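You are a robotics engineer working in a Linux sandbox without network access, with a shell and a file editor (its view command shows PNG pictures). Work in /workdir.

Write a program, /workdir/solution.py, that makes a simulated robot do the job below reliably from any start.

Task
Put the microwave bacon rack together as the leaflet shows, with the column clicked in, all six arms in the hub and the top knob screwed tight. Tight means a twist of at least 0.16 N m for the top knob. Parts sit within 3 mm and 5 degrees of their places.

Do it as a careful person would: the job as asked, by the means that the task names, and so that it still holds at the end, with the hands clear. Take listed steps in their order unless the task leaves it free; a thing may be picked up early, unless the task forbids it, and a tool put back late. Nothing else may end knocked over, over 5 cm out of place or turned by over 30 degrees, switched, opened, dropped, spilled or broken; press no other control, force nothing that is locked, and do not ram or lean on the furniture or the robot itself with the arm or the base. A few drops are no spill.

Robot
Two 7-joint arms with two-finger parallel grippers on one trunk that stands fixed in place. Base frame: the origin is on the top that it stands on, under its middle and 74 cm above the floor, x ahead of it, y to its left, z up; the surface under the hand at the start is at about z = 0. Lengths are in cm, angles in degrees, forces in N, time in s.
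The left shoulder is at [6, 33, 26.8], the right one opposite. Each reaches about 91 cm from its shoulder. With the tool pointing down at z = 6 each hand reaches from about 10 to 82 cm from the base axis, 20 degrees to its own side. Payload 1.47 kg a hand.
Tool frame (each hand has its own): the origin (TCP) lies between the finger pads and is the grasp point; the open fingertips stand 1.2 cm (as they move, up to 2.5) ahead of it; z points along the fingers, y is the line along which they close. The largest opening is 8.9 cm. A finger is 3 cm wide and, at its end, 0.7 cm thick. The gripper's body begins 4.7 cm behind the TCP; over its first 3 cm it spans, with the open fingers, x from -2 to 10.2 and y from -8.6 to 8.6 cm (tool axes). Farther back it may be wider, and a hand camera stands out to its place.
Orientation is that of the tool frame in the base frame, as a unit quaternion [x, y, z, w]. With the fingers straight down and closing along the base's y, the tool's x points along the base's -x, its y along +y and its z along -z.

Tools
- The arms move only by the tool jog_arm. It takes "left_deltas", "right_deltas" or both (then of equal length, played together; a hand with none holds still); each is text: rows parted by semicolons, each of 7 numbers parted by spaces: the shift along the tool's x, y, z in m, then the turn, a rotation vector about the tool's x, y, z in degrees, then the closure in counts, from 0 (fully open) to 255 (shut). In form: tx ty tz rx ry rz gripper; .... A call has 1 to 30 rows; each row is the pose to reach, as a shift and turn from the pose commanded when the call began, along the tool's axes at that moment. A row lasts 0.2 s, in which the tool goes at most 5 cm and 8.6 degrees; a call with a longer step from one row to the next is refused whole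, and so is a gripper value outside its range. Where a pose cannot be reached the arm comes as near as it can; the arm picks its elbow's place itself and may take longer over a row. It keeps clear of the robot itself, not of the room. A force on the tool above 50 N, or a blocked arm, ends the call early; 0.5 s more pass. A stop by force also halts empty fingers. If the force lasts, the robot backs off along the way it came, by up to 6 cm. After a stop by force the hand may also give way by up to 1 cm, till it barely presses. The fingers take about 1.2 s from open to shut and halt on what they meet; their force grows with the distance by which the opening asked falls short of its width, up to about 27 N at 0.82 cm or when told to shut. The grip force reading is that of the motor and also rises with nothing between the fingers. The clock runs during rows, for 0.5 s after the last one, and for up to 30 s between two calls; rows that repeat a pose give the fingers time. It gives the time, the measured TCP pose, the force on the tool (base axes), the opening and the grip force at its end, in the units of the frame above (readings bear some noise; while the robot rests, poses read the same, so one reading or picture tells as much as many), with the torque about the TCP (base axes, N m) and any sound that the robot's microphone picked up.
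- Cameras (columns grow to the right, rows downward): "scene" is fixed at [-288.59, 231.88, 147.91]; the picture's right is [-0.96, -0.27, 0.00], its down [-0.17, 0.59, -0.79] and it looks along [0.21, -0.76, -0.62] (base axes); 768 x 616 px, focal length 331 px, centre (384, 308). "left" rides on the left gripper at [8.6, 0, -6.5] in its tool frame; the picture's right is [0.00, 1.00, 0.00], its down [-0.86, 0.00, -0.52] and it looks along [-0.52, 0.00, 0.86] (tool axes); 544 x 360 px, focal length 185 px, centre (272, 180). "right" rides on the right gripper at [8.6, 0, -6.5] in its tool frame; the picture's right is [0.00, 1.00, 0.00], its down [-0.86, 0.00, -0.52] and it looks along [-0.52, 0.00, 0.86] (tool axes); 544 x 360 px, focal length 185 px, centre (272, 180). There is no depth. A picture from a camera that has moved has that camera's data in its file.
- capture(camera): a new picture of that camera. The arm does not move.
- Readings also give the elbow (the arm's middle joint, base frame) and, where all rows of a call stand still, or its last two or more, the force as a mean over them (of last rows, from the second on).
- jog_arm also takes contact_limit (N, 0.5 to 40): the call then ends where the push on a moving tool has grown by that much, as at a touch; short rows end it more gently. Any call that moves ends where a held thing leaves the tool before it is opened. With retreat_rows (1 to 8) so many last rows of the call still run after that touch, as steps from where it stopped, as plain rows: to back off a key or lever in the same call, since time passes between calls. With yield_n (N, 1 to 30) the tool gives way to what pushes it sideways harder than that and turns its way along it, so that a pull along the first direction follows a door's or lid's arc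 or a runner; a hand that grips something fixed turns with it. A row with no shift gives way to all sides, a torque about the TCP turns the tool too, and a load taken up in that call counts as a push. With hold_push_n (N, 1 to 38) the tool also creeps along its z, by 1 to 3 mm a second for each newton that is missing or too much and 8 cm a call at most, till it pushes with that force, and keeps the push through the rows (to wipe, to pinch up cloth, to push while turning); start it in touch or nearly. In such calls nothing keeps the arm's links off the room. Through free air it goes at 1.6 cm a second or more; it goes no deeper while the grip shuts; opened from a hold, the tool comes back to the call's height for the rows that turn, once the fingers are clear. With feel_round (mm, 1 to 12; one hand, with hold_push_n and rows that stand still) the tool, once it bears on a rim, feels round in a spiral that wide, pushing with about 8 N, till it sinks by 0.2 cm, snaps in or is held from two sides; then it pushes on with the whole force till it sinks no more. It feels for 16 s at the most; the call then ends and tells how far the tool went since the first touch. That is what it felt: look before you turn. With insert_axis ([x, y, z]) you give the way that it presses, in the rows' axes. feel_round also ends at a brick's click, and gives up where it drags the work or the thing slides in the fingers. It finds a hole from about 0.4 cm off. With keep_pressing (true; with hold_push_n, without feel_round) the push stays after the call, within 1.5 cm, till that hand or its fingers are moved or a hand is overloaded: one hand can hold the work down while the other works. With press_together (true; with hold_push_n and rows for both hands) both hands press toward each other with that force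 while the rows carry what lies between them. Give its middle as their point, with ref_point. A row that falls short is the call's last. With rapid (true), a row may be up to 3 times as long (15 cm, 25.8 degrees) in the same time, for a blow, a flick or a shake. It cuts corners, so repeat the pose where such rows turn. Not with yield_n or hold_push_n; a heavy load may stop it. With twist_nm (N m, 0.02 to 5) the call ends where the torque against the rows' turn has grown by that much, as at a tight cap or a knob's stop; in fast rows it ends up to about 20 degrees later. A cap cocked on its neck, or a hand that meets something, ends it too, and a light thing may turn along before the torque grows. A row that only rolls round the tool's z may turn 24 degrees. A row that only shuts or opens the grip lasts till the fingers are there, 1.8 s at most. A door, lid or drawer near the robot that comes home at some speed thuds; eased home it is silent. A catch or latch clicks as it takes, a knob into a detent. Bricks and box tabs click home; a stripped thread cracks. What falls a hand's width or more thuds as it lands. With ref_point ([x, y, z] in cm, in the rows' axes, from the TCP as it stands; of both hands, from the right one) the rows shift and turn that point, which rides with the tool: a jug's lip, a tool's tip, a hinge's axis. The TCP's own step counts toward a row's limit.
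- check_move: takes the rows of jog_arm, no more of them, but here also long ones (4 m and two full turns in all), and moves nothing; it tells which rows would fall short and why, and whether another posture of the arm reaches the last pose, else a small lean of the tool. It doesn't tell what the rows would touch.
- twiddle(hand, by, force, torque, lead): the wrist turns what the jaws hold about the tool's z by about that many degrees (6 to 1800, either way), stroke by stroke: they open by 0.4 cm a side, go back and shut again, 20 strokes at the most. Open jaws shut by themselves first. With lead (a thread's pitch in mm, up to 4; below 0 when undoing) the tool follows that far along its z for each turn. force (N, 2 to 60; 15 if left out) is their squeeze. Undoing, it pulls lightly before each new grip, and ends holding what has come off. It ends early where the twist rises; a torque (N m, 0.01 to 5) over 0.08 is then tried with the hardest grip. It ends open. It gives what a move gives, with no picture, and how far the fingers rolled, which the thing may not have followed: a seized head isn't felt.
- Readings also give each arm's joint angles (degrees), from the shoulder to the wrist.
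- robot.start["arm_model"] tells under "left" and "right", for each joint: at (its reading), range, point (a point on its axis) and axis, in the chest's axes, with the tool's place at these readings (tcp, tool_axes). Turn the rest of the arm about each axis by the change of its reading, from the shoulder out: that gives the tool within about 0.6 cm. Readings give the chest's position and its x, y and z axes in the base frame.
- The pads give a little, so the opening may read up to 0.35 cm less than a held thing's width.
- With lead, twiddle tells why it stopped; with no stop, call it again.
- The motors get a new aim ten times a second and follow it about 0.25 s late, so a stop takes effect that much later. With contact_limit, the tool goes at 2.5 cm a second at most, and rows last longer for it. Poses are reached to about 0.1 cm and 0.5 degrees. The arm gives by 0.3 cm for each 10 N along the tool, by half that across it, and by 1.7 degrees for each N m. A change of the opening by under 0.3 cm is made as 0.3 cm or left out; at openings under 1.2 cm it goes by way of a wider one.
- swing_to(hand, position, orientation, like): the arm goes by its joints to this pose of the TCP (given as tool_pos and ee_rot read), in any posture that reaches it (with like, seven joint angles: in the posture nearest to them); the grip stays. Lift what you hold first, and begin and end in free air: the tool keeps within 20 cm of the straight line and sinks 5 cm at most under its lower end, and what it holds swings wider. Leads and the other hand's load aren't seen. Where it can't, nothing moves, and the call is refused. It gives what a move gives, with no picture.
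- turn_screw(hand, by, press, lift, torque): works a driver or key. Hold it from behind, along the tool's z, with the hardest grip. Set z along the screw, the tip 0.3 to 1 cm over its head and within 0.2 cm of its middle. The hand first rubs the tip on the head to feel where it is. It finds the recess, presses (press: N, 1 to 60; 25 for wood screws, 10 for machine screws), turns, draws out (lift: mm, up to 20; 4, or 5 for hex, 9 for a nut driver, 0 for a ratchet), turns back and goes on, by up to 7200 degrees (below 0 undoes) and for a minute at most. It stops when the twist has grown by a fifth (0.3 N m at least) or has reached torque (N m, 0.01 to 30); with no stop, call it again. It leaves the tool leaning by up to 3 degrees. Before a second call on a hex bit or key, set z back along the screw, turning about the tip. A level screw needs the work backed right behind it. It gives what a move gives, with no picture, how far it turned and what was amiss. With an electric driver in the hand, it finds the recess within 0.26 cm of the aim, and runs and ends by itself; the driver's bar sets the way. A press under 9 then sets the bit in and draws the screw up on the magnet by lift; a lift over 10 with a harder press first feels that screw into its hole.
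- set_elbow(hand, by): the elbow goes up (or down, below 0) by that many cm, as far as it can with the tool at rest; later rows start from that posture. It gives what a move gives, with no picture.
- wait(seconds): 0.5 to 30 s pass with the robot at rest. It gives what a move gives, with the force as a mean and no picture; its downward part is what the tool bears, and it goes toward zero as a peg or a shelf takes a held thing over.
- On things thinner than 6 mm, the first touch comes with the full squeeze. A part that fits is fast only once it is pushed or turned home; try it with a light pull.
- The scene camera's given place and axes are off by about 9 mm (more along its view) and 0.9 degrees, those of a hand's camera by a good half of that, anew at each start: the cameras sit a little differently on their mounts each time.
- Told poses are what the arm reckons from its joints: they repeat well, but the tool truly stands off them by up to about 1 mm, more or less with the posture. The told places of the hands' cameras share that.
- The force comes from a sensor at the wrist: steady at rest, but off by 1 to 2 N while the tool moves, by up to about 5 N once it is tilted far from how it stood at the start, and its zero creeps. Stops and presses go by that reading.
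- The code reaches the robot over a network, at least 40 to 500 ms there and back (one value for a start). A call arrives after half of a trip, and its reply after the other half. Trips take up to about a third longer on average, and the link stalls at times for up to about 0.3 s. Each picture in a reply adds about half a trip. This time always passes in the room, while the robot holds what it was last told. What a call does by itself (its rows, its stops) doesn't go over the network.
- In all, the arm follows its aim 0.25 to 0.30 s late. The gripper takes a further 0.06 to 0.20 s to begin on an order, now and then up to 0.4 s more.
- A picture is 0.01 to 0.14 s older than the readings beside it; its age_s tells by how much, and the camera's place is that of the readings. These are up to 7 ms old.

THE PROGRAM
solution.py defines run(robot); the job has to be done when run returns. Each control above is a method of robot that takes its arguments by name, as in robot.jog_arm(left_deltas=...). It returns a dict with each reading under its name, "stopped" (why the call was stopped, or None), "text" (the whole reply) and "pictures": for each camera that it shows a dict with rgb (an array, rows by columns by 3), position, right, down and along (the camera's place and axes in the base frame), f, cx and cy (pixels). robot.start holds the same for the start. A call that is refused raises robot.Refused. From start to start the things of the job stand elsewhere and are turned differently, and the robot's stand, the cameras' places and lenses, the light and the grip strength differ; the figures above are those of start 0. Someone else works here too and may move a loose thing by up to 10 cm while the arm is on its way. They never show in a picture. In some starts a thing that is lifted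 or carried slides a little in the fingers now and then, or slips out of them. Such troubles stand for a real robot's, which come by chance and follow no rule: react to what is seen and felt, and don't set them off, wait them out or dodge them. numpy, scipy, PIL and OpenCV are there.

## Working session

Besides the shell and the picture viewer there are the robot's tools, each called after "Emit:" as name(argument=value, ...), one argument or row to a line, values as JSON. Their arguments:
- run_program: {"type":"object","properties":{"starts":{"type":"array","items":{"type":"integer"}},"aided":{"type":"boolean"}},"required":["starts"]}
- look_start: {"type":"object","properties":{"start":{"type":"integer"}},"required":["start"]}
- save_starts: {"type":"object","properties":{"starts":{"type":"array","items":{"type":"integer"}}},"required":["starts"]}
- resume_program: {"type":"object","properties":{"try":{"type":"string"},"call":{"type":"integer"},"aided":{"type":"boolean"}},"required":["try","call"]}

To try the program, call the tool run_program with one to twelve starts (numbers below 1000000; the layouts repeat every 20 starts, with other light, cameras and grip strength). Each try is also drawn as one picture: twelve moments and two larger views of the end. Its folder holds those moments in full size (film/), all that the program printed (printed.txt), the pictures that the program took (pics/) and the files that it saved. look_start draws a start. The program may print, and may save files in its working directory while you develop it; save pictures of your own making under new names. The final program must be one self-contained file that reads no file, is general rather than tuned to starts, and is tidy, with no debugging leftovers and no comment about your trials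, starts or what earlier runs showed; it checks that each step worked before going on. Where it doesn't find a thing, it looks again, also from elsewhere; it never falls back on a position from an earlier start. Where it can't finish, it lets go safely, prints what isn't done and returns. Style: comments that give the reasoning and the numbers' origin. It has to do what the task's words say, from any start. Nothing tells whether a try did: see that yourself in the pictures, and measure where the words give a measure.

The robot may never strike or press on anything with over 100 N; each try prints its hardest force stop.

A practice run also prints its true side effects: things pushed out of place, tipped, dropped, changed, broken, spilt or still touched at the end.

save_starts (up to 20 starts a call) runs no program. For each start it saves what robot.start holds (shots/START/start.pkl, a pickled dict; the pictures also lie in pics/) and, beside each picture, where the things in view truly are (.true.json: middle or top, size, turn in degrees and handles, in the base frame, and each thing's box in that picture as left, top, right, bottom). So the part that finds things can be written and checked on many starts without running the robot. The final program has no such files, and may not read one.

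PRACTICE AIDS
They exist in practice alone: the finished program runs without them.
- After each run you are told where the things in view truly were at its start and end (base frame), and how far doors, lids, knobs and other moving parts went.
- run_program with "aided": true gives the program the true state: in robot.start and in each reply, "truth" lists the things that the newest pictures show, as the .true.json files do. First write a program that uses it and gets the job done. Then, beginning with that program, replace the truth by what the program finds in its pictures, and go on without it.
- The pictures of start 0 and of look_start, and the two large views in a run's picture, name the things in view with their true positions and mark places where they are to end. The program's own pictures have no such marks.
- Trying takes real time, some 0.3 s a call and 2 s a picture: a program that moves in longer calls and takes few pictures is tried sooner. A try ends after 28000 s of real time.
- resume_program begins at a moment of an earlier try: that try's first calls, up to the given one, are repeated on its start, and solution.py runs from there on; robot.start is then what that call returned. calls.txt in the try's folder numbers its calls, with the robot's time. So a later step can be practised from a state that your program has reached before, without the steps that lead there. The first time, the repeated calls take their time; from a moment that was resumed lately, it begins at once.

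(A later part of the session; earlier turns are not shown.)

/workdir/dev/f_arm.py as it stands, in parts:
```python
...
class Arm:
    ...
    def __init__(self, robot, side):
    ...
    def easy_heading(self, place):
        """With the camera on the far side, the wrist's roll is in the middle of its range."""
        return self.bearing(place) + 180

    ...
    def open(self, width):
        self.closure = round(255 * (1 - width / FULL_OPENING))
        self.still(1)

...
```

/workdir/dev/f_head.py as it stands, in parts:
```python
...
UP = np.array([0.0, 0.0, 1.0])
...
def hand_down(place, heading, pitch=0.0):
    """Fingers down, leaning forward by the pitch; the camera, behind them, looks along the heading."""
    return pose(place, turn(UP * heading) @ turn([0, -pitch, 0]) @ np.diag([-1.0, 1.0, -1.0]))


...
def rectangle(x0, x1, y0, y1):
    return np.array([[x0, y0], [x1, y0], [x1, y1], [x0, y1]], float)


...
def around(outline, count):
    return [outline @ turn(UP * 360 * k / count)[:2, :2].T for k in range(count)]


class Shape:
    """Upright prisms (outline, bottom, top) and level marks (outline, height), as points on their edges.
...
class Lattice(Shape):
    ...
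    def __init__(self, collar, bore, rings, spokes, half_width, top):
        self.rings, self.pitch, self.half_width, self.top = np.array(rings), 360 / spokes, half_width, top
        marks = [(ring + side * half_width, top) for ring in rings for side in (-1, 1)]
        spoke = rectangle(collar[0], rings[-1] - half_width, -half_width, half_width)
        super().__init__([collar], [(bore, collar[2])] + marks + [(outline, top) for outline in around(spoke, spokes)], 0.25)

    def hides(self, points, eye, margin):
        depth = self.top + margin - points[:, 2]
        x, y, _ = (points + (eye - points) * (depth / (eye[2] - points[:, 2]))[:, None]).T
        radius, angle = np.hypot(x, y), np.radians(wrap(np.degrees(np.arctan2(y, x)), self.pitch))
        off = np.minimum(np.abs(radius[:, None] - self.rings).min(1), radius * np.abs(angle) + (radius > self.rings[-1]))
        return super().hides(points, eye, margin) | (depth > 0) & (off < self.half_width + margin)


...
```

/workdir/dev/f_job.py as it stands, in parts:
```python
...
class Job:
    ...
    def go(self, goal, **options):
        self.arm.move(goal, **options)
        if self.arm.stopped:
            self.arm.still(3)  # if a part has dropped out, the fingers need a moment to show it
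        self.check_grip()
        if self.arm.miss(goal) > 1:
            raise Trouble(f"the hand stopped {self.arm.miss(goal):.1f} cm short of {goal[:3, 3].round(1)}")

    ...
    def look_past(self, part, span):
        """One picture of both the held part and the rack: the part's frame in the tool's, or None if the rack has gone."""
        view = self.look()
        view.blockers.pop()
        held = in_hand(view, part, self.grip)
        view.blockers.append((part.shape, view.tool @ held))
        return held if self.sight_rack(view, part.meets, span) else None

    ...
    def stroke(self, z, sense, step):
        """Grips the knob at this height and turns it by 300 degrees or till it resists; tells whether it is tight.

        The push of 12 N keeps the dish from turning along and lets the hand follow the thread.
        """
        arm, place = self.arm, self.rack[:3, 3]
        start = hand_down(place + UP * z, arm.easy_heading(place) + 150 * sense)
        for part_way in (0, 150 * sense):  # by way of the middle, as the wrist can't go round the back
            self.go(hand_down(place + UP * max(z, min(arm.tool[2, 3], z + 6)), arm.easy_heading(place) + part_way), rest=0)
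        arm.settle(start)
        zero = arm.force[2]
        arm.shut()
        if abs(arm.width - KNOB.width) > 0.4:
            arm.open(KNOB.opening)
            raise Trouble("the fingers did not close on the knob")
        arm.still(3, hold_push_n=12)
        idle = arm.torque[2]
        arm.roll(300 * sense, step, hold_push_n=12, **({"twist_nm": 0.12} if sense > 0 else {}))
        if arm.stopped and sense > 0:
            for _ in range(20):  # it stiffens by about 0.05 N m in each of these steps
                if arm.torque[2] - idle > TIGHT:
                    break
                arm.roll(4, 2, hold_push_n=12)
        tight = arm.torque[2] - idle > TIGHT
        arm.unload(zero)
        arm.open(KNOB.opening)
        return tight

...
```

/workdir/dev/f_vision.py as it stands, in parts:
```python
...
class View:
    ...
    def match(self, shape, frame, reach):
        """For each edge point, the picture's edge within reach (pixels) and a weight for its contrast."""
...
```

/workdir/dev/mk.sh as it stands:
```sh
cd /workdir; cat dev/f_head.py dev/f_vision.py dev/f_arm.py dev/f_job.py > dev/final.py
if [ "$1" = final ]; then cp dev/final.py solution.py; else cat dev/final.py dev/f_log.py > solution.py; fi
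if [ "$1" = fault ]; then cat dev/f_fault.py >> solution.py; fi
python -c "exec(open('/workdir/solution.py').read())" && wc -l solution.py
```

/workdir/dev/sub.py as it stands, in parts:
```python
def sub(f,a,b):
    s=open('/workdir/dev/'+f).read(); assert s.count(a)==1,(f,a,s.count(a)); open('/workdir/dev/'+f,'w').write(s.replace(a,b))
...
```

```bash
cd /workdir; cat dev/f_vision.py
```

```text
# ---------------------------------------------------------------- seeing

MOUNT = pose([8.6, 0, -6.5], turn([0, -31.2, 0]) @ turn([0, 0, 90]))  # the hand camera, as the robot's data give it
TINTS = dict(wood=(0.27, 0.42), tray=(-0.21, 0.26), cream=(0.11, 0.21), grey=(0.02, 0.03), dome=(-0.03, 0.24))
CELL = 0.25
TABLE = grid(np.arange(12, 62, CELL), np.arange(-48, 76, CELL))  # in front of the robot and in the left hand's reach


def colours(rgb):
    """For each colour, how surely (0 to 1) each pixel has it.

    A tint is log red/green and log green/blue, which shadows leave alone. The camera pales bright
    colours, by 40 % near white; the cubic term undoes that. The table's wood and the trays' green
    show the camera's cast. Red lies far from all the others.
    """
    red, green, blue = np.moveaxis(np.log(rgb + 5) + 0.28 * (rgb / 255) ** 3, 2, 0)
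    tint = np.dstack([red - green, green - blue])
    for radius in (0.14, 0.14, 0.11, 0.08):  # closing in, since a cast may be as large as the first radius
        offsets = [tint[::2, ::2] - TINTS[name] for name in ("wood", "tray")]
        casts = [offset[np.linalg.norm(offset, axis=2) < radius] for offset in offsets]
        tint -= np.mean([np.median(cast, 0) for cast in casts if len(cast) > 700] or [0], 0)
    reds = np.clip((tint[..., 0] - 0.42) / 0.27, 0, 1)
    nearness = np.array([(((tint - known) ** 2).sum(2) + 1e-3) ** -3 for known in TINTS.values()], np.float32)
    return dict(zip(TINTS, nearness / nearness.sum(0) * (1 - reds)), red=reds)


def fingers(width):
    """Boxes round the fingers and their links; the tips draw back as the hand opens."""
    tip = np.interp(width, [2.6, 4.7, 6.8, 8.9], [2.57, 2.37, 1.97, 1.27])
    return Shape([(rectangle(-1.5, 1.5, *sorted([side * width / 2, side * (width / 2 + thick)])), tip - back, tip - front)
                  for side in (1, -1) for thick, back, front in ((0.9, 2, 0), (1.8, 4, 1), (6, 12, 3.5))], spacing=9)


def sample(image, pixels, kind=cv2.INTER_LINEAR):
    return cv2.remap(image, pixels.astype(np.float32), None, kind)


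class View:
    """A picture of the hand camera, with the things known to stand in the way (shape, frame)."""

    def __init__(self, picture, tool, width, mount):
        self.tool, self.camera = tool, tool @ mount
        self.focal, self.centre = picture["f"], np.array([picture["cx"], picture["cy"]]) - 0.5
        self.rgb = cv2.GaussianBlur(np.asarray(picture["rgb"], np.float32), (0, 0), 0.6)
        across, down = (cv2.Sobel(self.rgb, -1, k, 1 - k, scale=1 / 8) for k in (1, 0))
        self.slopes = np.dstack([(across * across).sum(2), (across * down).sum(2), (down * down).sum(2)])
        self.colours = colours(self.rgb)
        self.blockers = [(fingers(width), tool)]
        self.clear = 1 - self.silhouette(*self.blockers[0])
        self.clear[-25:] = 0  # the gripper's body

    def project(self, points, frame=np.eye(4)):
        seen = apply(inverse(self.camera) @ frame, points)
        return seen[..., :2] / np.maximum(seen[..., 2:], 0.1) * self.focal + self.centre

    def silhouette(self, shape, frame):
        mask = np.zeros(self.rgb.shape[:2], np.float32)
        for corners in shape.corners:
            hull = cv2.convexHull(np.round(16 * self.project(corners, frame)).astype(np.int32))
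            cv2.fillConvexPoly(mask, hull, 1, shift=4)
        return mask

    def paint(self, part, frame):
        """Pixels of the part's colour within its outline, and all pixels there."""
        mask = self.silhouette(part.shape, frame) * self.clear
        colour = self.colours[part.colour] + (part.colour != "red") * self.colours["dome"]  # as a tray tints it
        return np.array([(mask * colour).sum(), mask.sum()])

    def shows(self, part, frame, fit):
        """A part that is there has 0.35 or more as its fit times its share of colour; an empty place, under 0.18."""
        coloured, area = self.paint(part, frame)
        return fit * coloured > 0.23 * area

    def edges(self, shape, frame):
        """The shape's edge points that are in sight, their pixels and the edges' normals there."""
        eye = apply(inverse(frame), self.camera[:3, 3])
        points, tangents = shape.edges(eye)
        pixels = self.project(points, frame)
        seen = (np.abs(pixels - self.centre) < self.centre - 4).all(1) & ~shape.hides(points, eye, -0.02)
        for blocker, place in self.blockers:
            back = inverse(place) @ frame
            seen &= ~blocker.hides(apply(back, points), apply(back, eye), 0.08)
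        along = self.project(points + 0.01 * tangents, frame) - pixels
        along /= np.linalg.norm(along, axis=1)[:, None] + 1e-12
        return points[seen], pixels[seen], along[seen] @ [[0, -1], [1, 0]]

    def match(self, shape, frame, reach):
        """For each edge point, the picture's edge within reach (pixels) and a weight for its contrast."""
        points, pixels, normals = self.edges(shape, frame)
        if not len(points):
            return points, pixels, normals, np.zeros(0)
        image = self.rgb if reach <= 2 else 100 * np.dstack([self.colours["red"]] * 3)  # far off, only red is telling
        offsets = np.arange(-reach - 1, reach + 1.1, 0.5)
        line = pixels[:, None] + normals[:, None] * offsets[:, None]
        beside = normals[:, None] @ [[0, 0.8], [-0.8, 0]]
        profile = sum(sample(image, line + k * beside, cv2.INTER_CUBIC) for k in (-1, 0, 1)) / 3
        slope = np.linalg.norm(profile[:, 2:] - profile[:, :-2], axis=2)
        before, here, after, offsets = slope[:, :-2], slope[:, 1:-1], slope[:, 2:], offsets[2:-2]
        merit = ((here > before) & (here >= after)) * np.sqrt(here) * np.exp(-0.5 * (offsets / reach) ** 2)
        best = np.arange(len(points)), merit.argmax(1)
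        bend = np.minimum(before - 2 * here + after, -1e-6)  # a parabola through three samples gives the peak
        found = offsets[best[1]] + 0.25 * np.clip((before - after) / bend, -1, 1)[best]
        weight = (merit[best] > 0) * np.clip((here[best] - 2) / 10, 0, 1)  # grain makes about 2 grey levels a pixel
        return points, pixels + normals * found[:, None], normals, weight


def spot(views, part, count, region=True):
    """The places on the table that best show the part's colour, with none of it around: (frame, score to 1)."""
    offsets = grid(about(12.5, CELL), about(12.5, CELL))
    yaws = np.arange(0, 180, 7.5) if part.half_length else [0]
    scores = np.zeros((len(yaws), *TABLE.shape[:2]))
    for z, *radii in part.bands:
        seen = coloured = 0
        for view in views:
            pixels = view.project(np.dstack([TABLE, np.full(TABLE.shape[:2], z)]))
            clear = sample(view.clear, pixels)
            seen, coloured = seen + clear, coloured + clear * sample(view.colours[part.colour], pixels)
        for score, yaw in zip(scores, yaws):
            along, beside = np.moveaxis(offsets @ turn(UP * yaw)[:2, :2], 2, 0)
            distance = np.hypot(np.maximum(np.abs(along) - part.half_length, 0), beside)
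            for sign, near, far in ((1, *radii[:2]), (-1, *radii[2:])):
                band = ((distance >= near) & (distance <= far)).astype(np.float32)
                band /= band.sum()
                unseen = 0.1 * (sign < 0)  # what is out of sight speaks against the place
                share = (cv2.filter2D(coloured, -1, band) + unseen) / (cv2.filter2D(seen, -1, band) + 0.1)
                score += sign * share / len(part.bands)
    best, spots = np.where(region, scores.max(0), -1), []
    for _ in range(count):
        row, column = np.unravel_index(best.argmax(), best.shape)
        yaw = yaws[scores[:, row, column].argmax()]
        spots.append((upright(yaw, [*TABLE[row, column], part.rest]), best[row, column]))
        best[np.linalg.norm(TABLE - TABLE[row, column], axis=2) < 3] = -1
    return spots


def scan(views, shape, frames, shifts):
    """Of all frames with all shifts, the one whose outline lies on the most edges."""
    shifts = np.reshape(shifts, (-1, 3))
    scores = np.zeros((len(frames), len(shifts)))
    for score, frame in zip(scores, frames):
        count = 20
        for view in views:
            points, _, normals = view.edges(shape, frame)
            if len(points):
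                every = 1 + len(points) * len(shifts) // 500000
                points, (x, y) = points[::every], normals[::every].T
                xx, xy, yy = np.moveaxis(sample(view.slopes, view.project(points + shifts[:, None], frame)), 2, 0)
                across = xx * x * x + 2 * xy * x * y + yy * y * y
                edge = np.sqrt(np.abs(across)) - np.sqrt(np.abs(xx + yy - across))
                score += (edge / (np.abs(edge) + 8)).sum(1)  # levels off, so that glare can't outvote an outline
                count += len(points)
        score /= count
    frame, shift = np.unravel_index(scores.argmax(), scores.shape)
    return frames[frame] @ pose(shifts[shift])


def adjust(sights, spread, start=None, reaches=(2, 1.5, 1.2, 1.2)):
    """Robust least squares: the values for which sights(values), each (view, shape, frame), fit the edges.

    The spread tells how far from zero each value may plausibly be (0: it is fixed). Also gives,
    for each sight, its fit: the share of its outline that lies on a clear edge.
    """
    spread = np.array(spread, float)
    free = np.flatnonzero(spread)
    values = np.zeros(len(spread)) if start is None else np.array(start, float)
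    for reach in reaches:
        matches = [view.match(shape, frame, reach) for view, shape, frame in sights(values)]
        weight = np.concatenate([match[3] for match in matches])

        def misses(trial):
            return np.concatenate([((view.project(points, frame) - pixels) * normals).sum(1) for
                                   (view, _, frame), (points, pixels, normals, _) in zip(sights(trial), matches)])
        miss = misses(values)
        slopes = np.array([misses(values + 0.01 * np.eye(len(values))[k]) - miss for k in free]).T / 0.01
        step = np.zeros(len(free))
        for _ in range(5):
            trust = weight / (1 + ((miss + slopes @ step) / (0.35 * reach)) ** 2)
            step = -np.linalg.solve(slopes.T * trust @ slopes + np.diag(spread[free] ** -2),
                                    slopes.T * trust @ miss + values[free] / spread[free] ** 2)
        values[free] += step
    agree = np.split(weight * (np.abs(miss + slopes @ step) < 0.7), np.cumsum([len(match[0]) for match in matches])[:-1])
    return values, [points.sum() / max(len(points), 20) for points in agree]


def refine(views, shape, frame, spread, pivot=(0, 0, 0), start=None):
    change, fits = adjust(lambda values: [(view, shape, frame @ nudge(values, pivot)) for view in views], spread, start)
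    return frame @ nudge(change, pivot), max(fits)


def measure(views, shape, guess, span, yaws=(0,)):
    """The frame and fit of a thing that stands within the span of the guess, turned by one of the yaws."""
    if span > 0.8:
        guess, span = scan(views, shape, [guess], grid(about(span, 0.15), about(span, 0.15), [0])), 0.3
    frame = scan(views, shape, turned(guess, yaws), grid(about(span, 0.1), about(span, 0.1), [0]))
    return refine(views, shape, frame, (0.3, 0.3, 0, 0, 0, 3 * (len(yaws) > 1)))


def all_yaws(part):
    """The turns to try for a part; an arm's direction is already known from its colour."""
    return about(8, 1) if part is ARM else about(part.period / 2, 1)


def facing(views, guess):
    """An arm seen from above is alike at both ends; the right way round its outline also takes in the peg."""
    ways = [measure(views, ARM.shape, frame, 0.7, about(6, 3)) for frame in turned(guess, (0, 180))]
    return max(ways, key=lambda way: sum(view.paint(ARM, way[0]) @ [1, -0.5] for view in views))


def ground(views, part, frame):
    """The shares of bare wood and of tray on a ring round a part's foot."""
    ring = np.c_[polygon(part.bands[0][3] + part.half_length, 24), np.zeros(24)][None]
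    seen, wood, green = (sum(sample(view.clear * view.colours.get(name, 1), view.project(ring, frame)).sum()
                             for view in views) for name in (None, "wood", "tray"))
    return wood / (seen + 1), green / (seen + 1)


def find(views, part, count=1):
    """The frames of up to so many such parts, the surest first."""
    found = []
    for frame, score in spot(views, part, count + 3):
        wood, green = ground(views, part, frame)
        if score > 0.3 and (green > 0.2 or part.colour != "cream"):  # column and arms stand only in the trays' holders
            frame = at_height(frame, 0) if wood > 0.1 + 3 * green else frame
            yaws = all_yaws(part)[::3]
            frame, fit = facing(views, frame) if part is ARM else measure(views, part.shape, frame, 0.8, yaws)
            found.append((score * fit, frame))
    frames, room = [], (3 + 2 * part.half_length, 3)
    for merit, frame in sorted(found, key=lambda entry: -entry[0]):
        if merit > 0.25 and all((np.abs((inverse(other) @ frame)[:2, 3]) > room).any() for other in frames):
            frames.append(frame)
    return frames[:count]


def agreement(views, shape, frame):
    """The fit over all views together. A thing that is there has 0.55 or more; a print on the leaflet, under 0.4."""
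    good = count = 0
    for view in views:
        points, pixels, _, weight = view.match(shape, frame, 1.2)
        good += weight @ (np.linalg.norm(view.project(points, frame) - pixels, axis=1) < 0.7)
        count += len(points)
    return good / (count + 100)


def find_fallen(views, part, places):
    """The frame of a part that has dropped from the hand near one of the places, in whatever attitude; or None."""
    region = np.min([np.linalg.norm(TABLE - place[:2], axis=2) for place in places], 0) < 22  # a column and a bounce
    long, middle = part.colour == "cream", np.array(part.pinch)
    starts = []  # (where its middle is, its tilt, the turns to try)
    for frame, _ in spot(views, part, 2, region):
        for tilt in (0, 5, 10) if long else range(0, 181, 15):  # the column leans in its holder by up to 10 degrees
            lowest = part.shape.lowest(pose(rotation=turn([0, tilt, 0])) @ pose(-middle))
            starts.append((at_height(frame, TRAY - lowest), tilt, about(180, 15)))
    for z in (1.5, 3, 4.5, 7) if long else ():  # lying, it may rest on the rims of dish, tray and holder
        (frame, _), = spot(views, replace(part, bands=((z, 0, 0.8, 2, 3),), half_length=5), 1, region)
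        starts += [(at_height(frame, z), tilt, about(4, 2)) for tilt in range(60, 121, 6)]
    best, most = None, 0.47
    for place, tilt, yaws in starts:
        body = pose(rotation=turn([0, tilt, 0])) @ pose(-middle)
        shifts = grid(about(1, 0.25), about(1, 0.25), about(0.6 * long, 0.3))
        frame = scan(views, Group([(part.shape, body)]), turned(place, yaws), shifts) @ body
        for span in (7, 1):
            if long:  # the shaft fits anywhere along itself and either way round
                frame, _ = refine(views, part.shape, frame, (1, 1, 0, 5, 5, 0), middle)
                ways = [frame, frame @ nudge([0, 0, 0, 0, 180, 0], middle)]
                frame = scan(views, part.shape, ways, grid([0], [0], about(span, 0.1)))
            frame = scan(views, part.shape, turned(frame, all_yaws(part)[::5]), [0, 0, 0])
            frame, _ = refine(views, part.shape, frame, (1, 1, 1, 10, 10, 0), middle)
        fit = agreement(views, part.shape, frame)
        if fit > most and part.shape.lowest(frame) > -0.4:
            best, most = frame, fit
    return best


def in_hand(view, part, grip):
    """The held part's frame in the tool's. From the grip it can slide down and turn between the pads."""
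    base, slides = view.tool @ grip, np.arange(-0.3, 1.5, 0.02)
    if part is ARM:
        return inverse(view.tool) @ sagged_arm(view, base, slides)
    yaws = about(12, 1) if part in (GRATE, HUB) else [0]
    change = inverse(base) @ scan([view], part.shape, turned(base, yaws), grid([0], [0], -slides))
    spread = 0.03, 0.05, 1, 0.3, 0.5, 5 * (len(yaws) > 1)
    frame, _ = refine([view], part.shape, base, spread, part.pinch, [0, 0, change[2, 3], 0, 0, yaw_of(change)])
    return inverse(view.tool) @ frame


def sagged_arm(view, base, slides):
    """The fingers hide an arm's sides, so its slide and tilt are read from what crosses its middle line."""
    tone = cv2.blur(np.log(view.rgb + 10), (7, 1))  # it is dark between the fingers: contrast counts, not brightness
    steps = np.array([(tone - np.roll(tone, rows, 0)).mean(2) for rows in (2, -2)])
    line = np.maximum(np.maximum(steps.min(0), -steps.max(0)), 0)  # darker or brighter than both its sides
    edge = np.linalg.norm(cv2.Sobel(tone, -1, 0, 1, ksize=1), axis=2) / 2
    line, edge = line / (line + 0.05), edge / (edge + 0.1)
    choices = []
    for tilt in np.arange(-4, 20, 0.25):
        frame = base @ nudge([0, 0, 0, 0, tilt, 0], ARM.pinch)
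        down = -slides[:, None, None] * frame[2, :3]
        # In doubt it has not moved; if it has, its weight turns it about the peg's end, 2.3 cm from the pads.
        doubt = 0.8 * (np.abs(slides) + abs(tilt) / 10) + 2 * np.abs(slides - 2.3 * math.radians(tilt))
        score = (sample(line, view.project(ARM_LINES + down, frame)).sum(1)
                 + 0.7 * sample(edge, view.project(ARM_ENDS + down, frame)).sum(1) - doubt)
        choices.append((score.max(), shifted(frame, -UP * slides[score.argmax()])))
    return max(choices, key=lambda choice: choice[0])[1]


def calibrate(views, dish):
    """The camera's true mount and the dish's frame, for which the dish fits all views; and the worst fit.

    The mount is off by some 5 mm and 0.5 degrees, and the rack's fits leave well under 1 mm.
    """
    def sights(shape):
        return lambda values: [(view, shape, view.camera @ inverse(view.camera @ nudge(values[:6]))
                                @ dish @ upright(values[8], [*values[6:8], 0])) for view in views]
    spread = np.array([0.5, 0.5, 0.5, 0.7, 0.7, 0.7, 1, 1, 0])
    values, _ = adjust(sights(RIM), spread, reaches=(14, 8, 4, 2))
    trials = [adjust(sights(SOCKET), np.eye(9)[8] * 100, [*values[:8], yaw]) for yaw in about(24, 12)]
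    values, spread[8] = max(trials, key=lambda trial: sum(trial[1]))[0], 100
    values, fits = adjust(sights(DISH.shape), spread, values)
    return nudge(values[:6]), dish @ upright(values[8], [*values[6:8], 0]), min(fits)
```

```bash
cd /workdir; grep -B8 -A6 '!posture' runs/038_start101/log.txt | cut -c1-200; echo ======; grep -B14 -A18 "did not close" runs/038_start115/log.txt | cut -c1-200; echo =====; awk '/>fit \(arm 5\)/,/centre_hub/' runs/038_start112/log.txt | cut -c1-200
```

```text
 lower (<35.88 22.06 18.89 y39.0 t0.2>)  -> -0.08 <35.91 22.00 18.81 y38.5 t0.3> F[-0.6  0.1  0.9] T0.00 w0.99 STOP
  pic 46
  measure <33.19 19.88 0.00 y-22.3 t0.0> moved 0.04 -1.0 fit 0.73
 inspect (arm 1)  -> (<36.98 22.86 14.34 y38.0 t3.0> 0.08) twist -0.7
>fit (arm 4)
   DIP 6.3 [  73.  -43.  -38.  133.  -25.   84. -155.] [  19.   48.   91.   89.  -48.   91. -153.]
   DIP 6.6 [  37.   -8.   20.  114.    2.   73. -155.] [  19.   48.   91.   89.  -48.   91. -153.]
   DIP 1.1 [  37.   -8.   20.  114.    2.   73. -155.] [  20.   15.   57.   96.  -13.   76. -155.]
!posture [  41.    2.   24.  105.   -1.   73. -155.] [  28.    2.   38.  105.   -1.   73. -155.]
   DIP 1.8 [  20.   15.   57.   96.  -13.   76. -154.] [  19.   48.   91.   89.  -48.   91. -153.]
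  pic 47
  measure <17.06 -22.33 0.45 y-80.9 t0.0> moved 0.68 0.4 fit 0.89
  pic 48
  measure <16.92 -21.66 0.45 y-80.8 t0.0> moved 0.68 0.1 fit 0.95
  measure <16.91 -21.66 0.45 y-80.8 t0.0> moved 0.00 0.0 fit 0.95
======
  in_hand (column <-0.01 0.02 15.81 y-150.0 t0.2>)  -> <0.06 -0.00 15.81 y-150.0 t0.1> 
  measure <29.01 9.51 0.00 y-23.3 t0.0> moved 0.04 -0.0 fit 0.98
 line_up (column 0)  -> <29.00 9.56 16.69 y126.7 t0.1> <28.95 9.57 19.26 y126.6 t0.2> F[ 0.3  0.  -0.4] T0.01 w1.39 
 lower (<29.00 9.56 16.69 y126.7 t0.1>)  -> 0.10 <28.93 9.56 16.79 y126.6 t0.1> F[-0.3 -0.1  0.7] T0.01 w1.39 STOP
   TEXT heard: snap
 press (24 8)  -> None <29.11 9.36 16.68 y126.5 t0.6> F[-7.2  5.9 24.7] T-0.02 w1.39 
  pic 22
  measure <29.00 9.55 0.00 y-23.3 t0.0> moved 0.04 -0.0 fit 0.94
 inspect (column 0)  -> (<28.99 9.50 0.97 y-23.3 t0.0> 0.09) twist 0.0
>fit (hub)
  pic 23
  measure <30.50 29.67 0.45 y-30.1 t0.0> moved 0.03 0.2 fit 0.91
  pic 24
  measure <30.42 29.68 0.45 y-30.0 t0.0> moved 0.08 0.1 fit 0.88
 !take Lost('the fingers did not close on the hub')
 >search (hub (<30.49 29.70 0.45 y-30.2 t0.0>))
  pic 25
  pic 26
  pic 27
  find (() hub 2)  -> (<37.12 36.69 0.45 y-28.6 t0.0>) 
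  pic 28
  measure <37.10 36.68 0.45 y-28.5 t0.0> moved 0.03 0.1 fit 0.91
  pic 29
  measure <37.07 36.66 0.45 y-28.5 t0.0> moved 0.04 0.0 fit 0.87
  pic 30
  measure <37.04 36.66 0.45 y-28.5 t0.0> moved 0.03 0.0 fit 0.86
 take (hub <37.12 36.69 0.45 y-28.6 t0.0>)  -> None <37.08 36.68 5.21 y-173.1 t0.2> F[0.1 0.1 0. ] T0.01 w2.75 
  pic 31
  in_hand (hub <-0.02 0.02 4.76 y-144.7 t0.2>)  -> <0.00 0.02 4.73 y-144.6 t0.4> 
  measure <28.99 9.44 0.00 y-23.3 t0.0> moved 0.11 -0.0 fit 0.87
  pic 32
  in_hand (hub <-0.02 0.02 4.76 y-144.7 t0.2>)  -> <0.00 0.02 4.74 y-144.6 t0.4> 
  measure <28.99 9.44 0.00 y-23.3 t0.0> moved 0.00 -0.0 fit 0.90
=====
>fit (arm 5)
  pic 59
  measure <33.60 -20.45 0.45 y-80.2 t0.0> moved 0.06 0.4 fit 0.98
  pic 60
  measure <33.61 -20.40 0.45 y-80.3 t0.0> moved 0.05 -0.1 fit 0.98
  measure <33.61 -20.40 0.45 y-80.3 t0.0> moved 0.00 -0.0 fit 0.98
  measure <33.60 -20.35 0.45 y99.8 t0.0> moved 0.05 0.0 fit 0.86
  pic 61
  measure <33.64 -20.54 0.45 y-80.7 t0.0> moved 0.15 0.0 fit 0.88
 take (arm <33.55 -20.46 0.45 y-80.5 t0.0>)  -> None <33.39 -19.00 4.88 y-80.7 t0.2> F[0.5 0.1 0.6] T0.00 w1.01 
  pic 62
  in_hand (arm <-1.34 0.01 4.32 y-0.0 t0.2>)  -> <-1.30 0.01 4.28 y-0.0 t0.8> 
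  measure <23.91 18.77 0.00 y-17.4 t0.0> moved 0.11 -0.0 fit 0.79
  pic 63
  in_hand (arm <-1.34 0.01 4.32 y-0.0 t0.2>)  -> <-1.33 0.01 4.28 y-0.0 t0.2> 
  measure <23.86 18.80 0.00 y-17.5 t0.0> moved 0.06 -0.1 fit 0.73
 line_up (arm 5)  -> <24.56 15.32 18.71 y-78.7 t0.2> <24.54 15.35 22.03 y-78.6 t0.5> F[0.5 0.4 0. ] T0.00 w1.01 
  press (6.00 4)  -> None <24.60 15.25 20.34 y-78.6 t0.3> F[1.  0.7 5.4] T0.00 w1.01 
 lower (<24.56 15.32 18.71 y-78.7 t0.2>)  -> 1.63 <24.60 15.25 20.34 y-78.6 t0.3> F[1.  0.7 5.4] T0.00 w1.01 
  pic 64
  in_hand (arm <-1.34 0.01 4.32 y-0.0 t0.2>)  -> <-1.34 0.01 4.32 y-0.0 t0.2> 
  measure <23.84 18.85 0.00 y-15.8 t0.0> moved 0.06 1.6 fit 0.81
  pic 65
  in_hand (arm <-1.34 0.01 4.32 y-0.0 t0.2>)  -> <-1.30 0.01 4.28 y-0.0 t0.8> 
  measure <23.82 18.85 0.00 y-17.6 t0.0> moved 0.02 -0.2 fit 0.75
 line_up (arm 5)  -> <24.59 15.42 18.69 y-77.3 t0.8> <24.57 15.38 21.97 y-77.2 t1.1> F[0.6 0.4 0. ] T0.00 w1.01 
  press (6.00 4)  -> None <24.69 15.35 20.37 y-77.1 t1.1> F[-0.1  0.5  5.7] T0.01 w1.01 
 lower (<24.59 15.42 18.69 y-77.3 t0.8>)  -> 1.68 <24.69 15.35 20.37 y-77.1 t1.1> F[-0.1  0.5  5.7] T0.01 w1.01 
   TEXT the left tool went since the first touch: [-0.12, 0.21, -1.55]
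   TEXT stopped in row 5 (left hand): it sank and bears again, or is held from two sides; the commanded pose is now the measured one
 press (8 5) {'feel_round': 3} -> None <24.57 15.56 18.81 y-77.1 t0.8> F[0.3 0.2 0.8] T0.00 w1.01 STOP
 lower (<24.59 15.42 18.69 y-77.3 t0.8>)  -> 0.12 <24.58 15.55 18.81 y-77.1 t0.7> F[0.3 0.5 1.1] T0.00 w1.01 STOP
  pic 66
  measure <23.79 18.89 0.00 y-17.0 t0.0> moved 0.05 0.4 fit 0.75
 inspect (arm 5)  -> (<24.86 14.20 14.29 y-76.9 t3.0> 0.03) twist 0.5
>centre_hub ()
```

```bash
cd /workdir; grep -B8 -A22 "has left" runs/038_start119/log.txt | cut -c1-220; ls runs/038_start119 | head -5; grep -n -i "left the\|slip" runs/038_start119/calls.txt | head; echo; for f in $(grep -l "has left the fingers" runs/0[0-3]*/log.txt); do echo $f $(grep -m1 -B3 "has left the fingers" $f | tr '\n' '|' | cut -c1-260); done
```

```text
  pic 67
  measure <26.69 -5.31 0.45 y0.0 t0.0> moved 0.03 0.0 fit 0.91
  pic 68
  measure <26.64 -5.27 0.45 y0.0 t0.0> moved 0.06 0.0 fit 0.96
  pic 69
  measure <26.64 -5.29 0.45 y0.0 t0.0> moved 0.02 0.0 fit 0.97
 take (shield <26.70 -5.28 0.45 y0.0 t0.0>)  -> None <26.64 -5.30 5.95 y118.4 t0.1> F[-0.2 -0.1  0.3] T0.05 w4.00 
   TEXT stopped in row 5 (left hand): the held thing left the tool; the commanded pose is now the measured one
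 !line_up Lost('the shield has left the fingers')
  pic 70
  measure <22.48 18.06 0.00 y19.7 t0.0> moved 0.09 -0.0 fit 0.94
 inspect (shield 0)  -> (None None) twist 0.3
  pic 71
  measure <22.52 18.16 0.00 y19.7 t0.0> moved 0.11 -0.0 fit 0.99
 inspect (shield 0)  -> (None None) twist 0.3
  pic 72
  measure <22.44 18.09 0.00 y19.7 t0.0> moved 0.10 -0.0 fit 0.99
 inspect (shield 0)  -> (None None) twist 0.3
 >search (shield ())
  pic 73
  pic 74
  pic 75
  find (() shield 1)  -> (<26.85 -5.05 0.45 y0.0 t0.0>) 
  pic 76
  measure <26.84 -5.08 0.45 y0.0 t0.0> moved 0.04 0.0 fit 0.92
  pic 77
  measure <26.87 -5.09 0.45 y0.0 t0.0> moved 0.03 0.0 fit 0.97
  pic 78
  measure <26.89 -5.07 0.45 y0.0 t0.0> moved 0.03 0.0 fit 0.97
 take (shield <26.85 -5.05 0.45 y0.0 t0.0>)  -> None <26.88 -5.03 5.86 y118.6 t0.3> F[ 0.3 -0.3  0.3] T0.04 w3.92 
  pic 79
000_survey.pkl
001_survey.pkl
002_survey.pkl
003_circle.pkl
004_circle.pkl

runs/026_start42/log.txt measure <30.51 39.70 0.45 y-29.2 t0.0> moved 0.02 0.7 fit 0.77| take (hub <30.51 39.68 0.45 y-30.0 t0.0>) -> None <30.58 39.70 5.15 y-164.5 t0.4> F[-0.1 0.1 0.4] T-0.01 w2.69 | TEXT stopped in row 5 (left hand): the held thing left the tool; the command
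runs/027_start57/log.txt measure <25.50 33.34 0.45 y-25.6 t0.0> moved 0.03 -0.1 fit 0.67| take (hub <25.51 33.39 0.45 y-25.7 t0.0>) -> None <25.88 33.34 5.44 y-178.9 t9.1> F[ 0.1 -0.4 0.1] T-0.01 w2.80 | TEXT stopped in row 7 (left hand): the held thing left the tool; the comman
runs/027_start59/log.txt measure <26.71 -5.25 0.45 y0.0 t0.0> moved 0.08 0.0 fit 0.97| take (shield <26.65 -5.25 0.45 y0.0 t0.0>) -> None <26.70 -5.29 5.90 y118.4 t0.3> F[-0.1 0.6 0.7] T0.05 w4.00 | TEXT stopped in row 6 (left hand): the held thing left the tool; the commanded
runs/028_start56/log.txt measure <30.42 44.62 0.45 y29.9 t0.0> moved 0.01 0.1 fit 0.91| take (hub <30.52 44.72 0.45 y30.2 t0.0>) -> None <30.37 44.62 5.15 y-154.5 t0.4> F[0. 0.2 0.4] T-0.01 w2.76 | TEXT stopped in row 5 (left hand): the held thing left the tool; the commanded po
runs/028_start68/log.txt measure <25.40 39.67 0.45 y-29.6 t0.0> moved 0.03 0.2 fit 0.84| take (hub <25.46 39.68 0.45 y-29.9 t0.0>) -> None <25.64 39.77 5.42 y-161.3 t6.9> F[ 0.1 -0.4 0.7] T0.01 w2.68 | TEXT stopped in row 5 (left hand): the held thing left the tool; the commande
runs/029_start2/log.txt take (hub <30.50 39.71 0.45 y30.1 t0.0>) -> None <30.48 39.65 5.28 y-165.1 t0.2> F[0. 0. 0.] T0.00 w2.66 | TEXT heard: thud| TEXT stopped (left hand): the held thing left the tool; the commanded pose is now the measured one| !line_up Lost('the hub has le
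runs/031_start71/log.txt take (grate <31.22 53.37 0.45 y-0.3 t0.0>) -> None <31.29 53.33 3.84 y-141.2 t1.8> F[0.3 0.3 0.6] T0.00 w4.65 | TEXT heard: thud| TEXT stopped in row 7 (left hand): the held thing left the tool; the commanded pose is now the measured one| !line_up Lost('
runs/031_start73/log.txt measure <40.40 37.63 0.45 y-33.3 t0.0> moved 0.11 0.0 fit 0.64| take (column <40.35 37.61 0.45 y-29.1 t0.0>) -> None <40.23 37.61 16.26 y176.7 t0.3> F[ 0.1 -0.2 -0.2] T0.00 w1.39 | TEXT stopped in row 4 (left hand): the held thing left the tool; the comma
runs/032_start79/log.txt measure <31.87 52.40 0.45 y-3.9 t0.0> moved 0.05 0.1 fit 0.46| take (grate <31.89 52.47 0.45 y-4.1 t0.0>) -> None <31.88 52.43 3.93 y-143.0 t2.9> F[-0.3 -0.5 0.6] T0.00 w4.61 | TEXT stopped in row 5 (left hand): the held thing left the tool; the commande
runs/032_start89/log.txt measure <30.27 51.85 0.45 y-1.1 t0.0> moved 0.06 -0.1 fit 0.57| take (grate <30.34 51.95 0.45 y-1.0 t0.0>) -> None <30.25 51.82 3.90 y-142.0 t0.1> F[-0.5 0. -0.3] T-0.01 w4.64 | TEXT stopped in row 5 (left hand): the held thing left the tool; the comman
runs/034_start1/log.txt find_fallen (() column [35.61 40.38 28.04]) -> <17.12 51.39 1.34 y55.8 t87.3> | >stand_up (column <17.12 51.39 1.34 y55.8 t87.3>)| TEXT stopped in row 1 (left hand): the force on the tool passed its limit at 50 N (the readings are from after the stop); t
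runs/037_start1/log.txt take (hub <25.53 39.71 0.45 y30.1 t0.0>) -> None <28.67 43.86 5.21 y-154.3 t0.3> F[ 0.3 -0.1 0.4] T0.02 w2.72 | TEXT heard: thud| TEXT stopped in row 6 (left hand): the held thing left the tool; the commanded pose is now the measured one| !line_up Lost(
runs/038_start119/log.txt measure <26.64 -5.29 0.45 y0.0 t0.0> moved 0.02 0.0 fit 0.97| take (shield <26.70 -5.28 0.45 y0.0 t0.0>) -> None <26.64 -5.30 5.95 y118.4 t0.1> F[-0.2 -0.1 0.3] T0.05 w4.00 | TEXT stopped in row 5 (left hand): the held thing left the tool; the commanded
```

```bash
cd /workdir; cat dev/f_drop2.py; echo; cat dev/f_drop.py; sed -n 280,292p dev/f_job.py; awk 'length>120{print FILENAME": "FNR": "length}' dev/f_head.py dev/f_vision.py dev/f_arm.py dev/f_job.py; python -m pyflakes dev/final.py 2>&1 | head
```

```text
_old=Job.line_up;_done=set();RNG=[None]
def _truth(robot,name):
    r=robot.capture(camera='left').get('truth') or []
    r=r+(robot.capture(camera='scene').get('truth') or [])
    s=[(t['centre'],t['tilt']) for t in r if name in t['name'] and 'tray' not in t['name']][:1];log('TRUTH',s);print(name,s,end='; ')
def _line_up(self,part,pocket):
    arm=self.arm
    if RNG[0] is None: RNG[0]=np.random.default_rng(int(abs(self.robot.start['pictures']['left']['rgb'].astype(float).sum()))%100000)
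    rng=RNG[0]
    if part not in _done and part in DROP:
        _done.add(part);p=arm.tool[:3,3].copy()
        if ROUTE:
            f=rng.uniform(0.2,0.9);q=p+f*(self.rack[:3,3]-p);q[2]=HIGH
            self.travel(hand_down(q,heading_of(arm.tool)+f*wrap(arm.easy_heading(q)-heading_of(arm.tool))))
        else:
            self.go(at_height(arm.tool,min(HIGH,p[2]+rng.uniform(12,24))))
        log('DROP at',fm(arm.tool),'rack',fm(self.rack))
        arm.open(part.opening);arm.still(8);arm.shut();_truth(self.robot,part.name);self.check_grip()
    return _old(self,part,pocket)
Job.line_up=_line_up
DROP=(GRATE,COLUMN,HUB,SHIELD,KNOB);ROUTE=0



def run(robot):
    job=Job(robot);job.prepare();arm=job.arm
    rng=np.random.default_rng(int(abs(robot.start['pictures']['left']['rgb'].astype(float).sum()))%100000)
    job.fit(GRATE);job.sight_turn();old=Job.line_up;done=set()
    def truth(name):
        r=robot.capture(camera='scene').get('truth') or []
        s=[(t['centre'],t['tilt']) for t in r if name in t['name']];log('TRUTH',s);print(name,s)
    def line_up(self,part,pocket):
        if part not in done and part in DROP:
            done.add(part);p=arm.tool[:3,3].copy()
            if part is COLUMN:
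                job.go(shifted(arm.tool,UP*rng.uniform(6,12)));job.go(shifted(arm.tool,[*rng.normal(0,.8,2),0])@nudge([0,0,0,*rng.normal(0,2,2),0]))
            elif part is KNOB:
                job.go(shifted(arm.tool,UP*rng.uniform(3,20)))
            else:
                place=np.array([p[0]+rng.uniform(-2,3),job.vacant[1]+rng.uniform(-2,4),0]);h=arm.bearing(place)+rng.uniform(75,100)
                job.travel(hand_down(place+UP*HIGH,h));job.go(hand_down(place+UP*HIGH,h,-90));job.go(hand_down(place+UP*20,h,-rng.uniform(110,125)))
            arm.open(part.opening+1);arm.still(8);job.go(hand_down(arm.tool[:3,3]*[1,1,0]+UP*HIGH,heading_of(arm.tool)));arm.shut();truth(part.name);job.check_grip()
        return old(self,part,pocket)
    Job.line_up=line_up
    _g=Job.check_grip
    def cg(self):
        if self.arm.closure==255: _g(self)
    Job.check_grip=cg
    try:
        job.fit(COLUMN);job.fit(HUB);print('both in')
    except (Trouble,robot.Refused) as e: print('no',e)
    try:
        job.take(KNOB,job.waiting[KNOB][0])
        with suppress(Lost): job.line_up(KNOB,0)
        arm.open(5);job.recover(KNOB,arm.tool[:3,3]);truth('knob')
    except (Trouble,robot.Refused) as e: print('no',e)
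    job.withdraw()
DROP=(COLUMN,HUB,KNOB)
            self.find_rack_again()
        raise Trouble("the rack is not to be made out")

    def lower(self, goal):
        """Down at 1 cm a second; gives the height left. Where a chamfer pushes the part aside, the hand follows."""
        arm, zero = self.arm, self.arm.force
        for _ in range(6):
            arm.move(at_height(arm.tool, goal[2, 3] - SLIDE), step=0.2, rest=0, contact_limit=TOUCH)
            self.check_grip()
            if arm.tool[2, 3] < goal[2, 3] + 0.3:
                break
            arm.press(1.5 * TOUCH, 4)
            *aside, push = arm.force - zero
dev/f_head.py: 202: 125
dev/f_head.py: 208: 121
dev/f_vision.py: 30: 122
dev/f_vision.py: 181: 121
dev/f_job.py: 260: 123
dev/f_job.py: 519: 123
python3.13: No module named pyflakes
```

```bash
cd /workdir; python - <<'E'
exec(open('dev/sub.py').read())
sub('f_head.py','''        super().__init__([collar], [(bore, collar[2])] + marks + [(outline, top) for outline in around(spoke, spokes)], 0.25)
''','''        marks += [(outline, top) for outline in around(spoke, spokes)]
        super().__init__([collar], [(bore, collar[2])] + marks, 0.25)
''')
sub('f_head.py','''        off = np.minimum(np.abs(radius[:, None] - self.rings).min(1), radius * np.abs(angle) + (radius > self.rings[-1]))
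''','''        off_spoke = radius * np.abs(angle) + (radius > self.rings[-1])
        off = np.minimum(np.abs(radius[:, None] - self.rings).min(1), off_spoke)
''')
sub('f_vision.py','''    return Shape([(rectangle(-1.5, 1.5, *sorted([side * width / 2, side * (width / 2 + thick)])), tip - back, tip - front)
                  for side in (1, -1) for thick, back, front in ((0.9, 2, 0), (1.8, 4, 1), (6, 12, 3.5))], spacing=9)
''','''    boxes = [(rectangle(-1.5, 1.5, *sorted([side * width / 2, side * (width / 2 + thick)])), tip - back, tip - front)
             for side in (1, -1) for thick, back, front in ((0.9, 2, 0), (1.8, 4, 1), (6, 12, 3.5))]
    return Shape(boxes, spacing=9)
''')
sub('f_vision.py','''    agree = np.split(weight * (np.abs(miss + slopes @ step) < 0.7), np.cumsum([len(match[0]) for match in matches])[:-1])
''','''    ends = np.cumsum([len(match[0]) for match in matches])
    agree = np.split(weight * (np.abs(miss + slopes @ step) < 0.7), ends[:-1])
''')
sub('f_job.py','''"""One picture of both the held part and the rack: the part's frame in the tool's, or None if the rack has gone."""''','''"""One picture of the held part and the rack: the part's frame in the tool's, or None if the rack has gone."""''')
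sub('f_job.py','''            self.go(hand_down(place + UP * max(z, min(arm.tool[2, 3], z + 6)), arm.easy_heading(place) + part_way), rest=0)
''','''            height = np.clip(arm.tool[2, 3], z, z + 6)
            self.go(hand_down(place + UP * height, arm.easy_heading(place) + part_way), rest=0)
''')
E
awk 'length>120{print FILENAME": "FNR": "length}' dev/f_head.py dev/f_vision.py dev/f_arm.py dev/f_job.py
sh dev/mk.sh; sed -e 's/ROUTE=0/ROUTE=1/' -e 's/^    rng=RNG\[0\]/    rng=RNG[0]\n    global DROP\n    if len(DROP)>2: DROP=[(GRATE,COLUMN,HUB,SHIELD,KNOB,HUB)[rng.integers(6)]]/' dev/f_drop2.py > dev/f_drop3.py; cat dev/f_drop3.py >> solution.py; python -c "exec(open('/workdir/solution.py').read())"
```

```text
1475 solution.py
```

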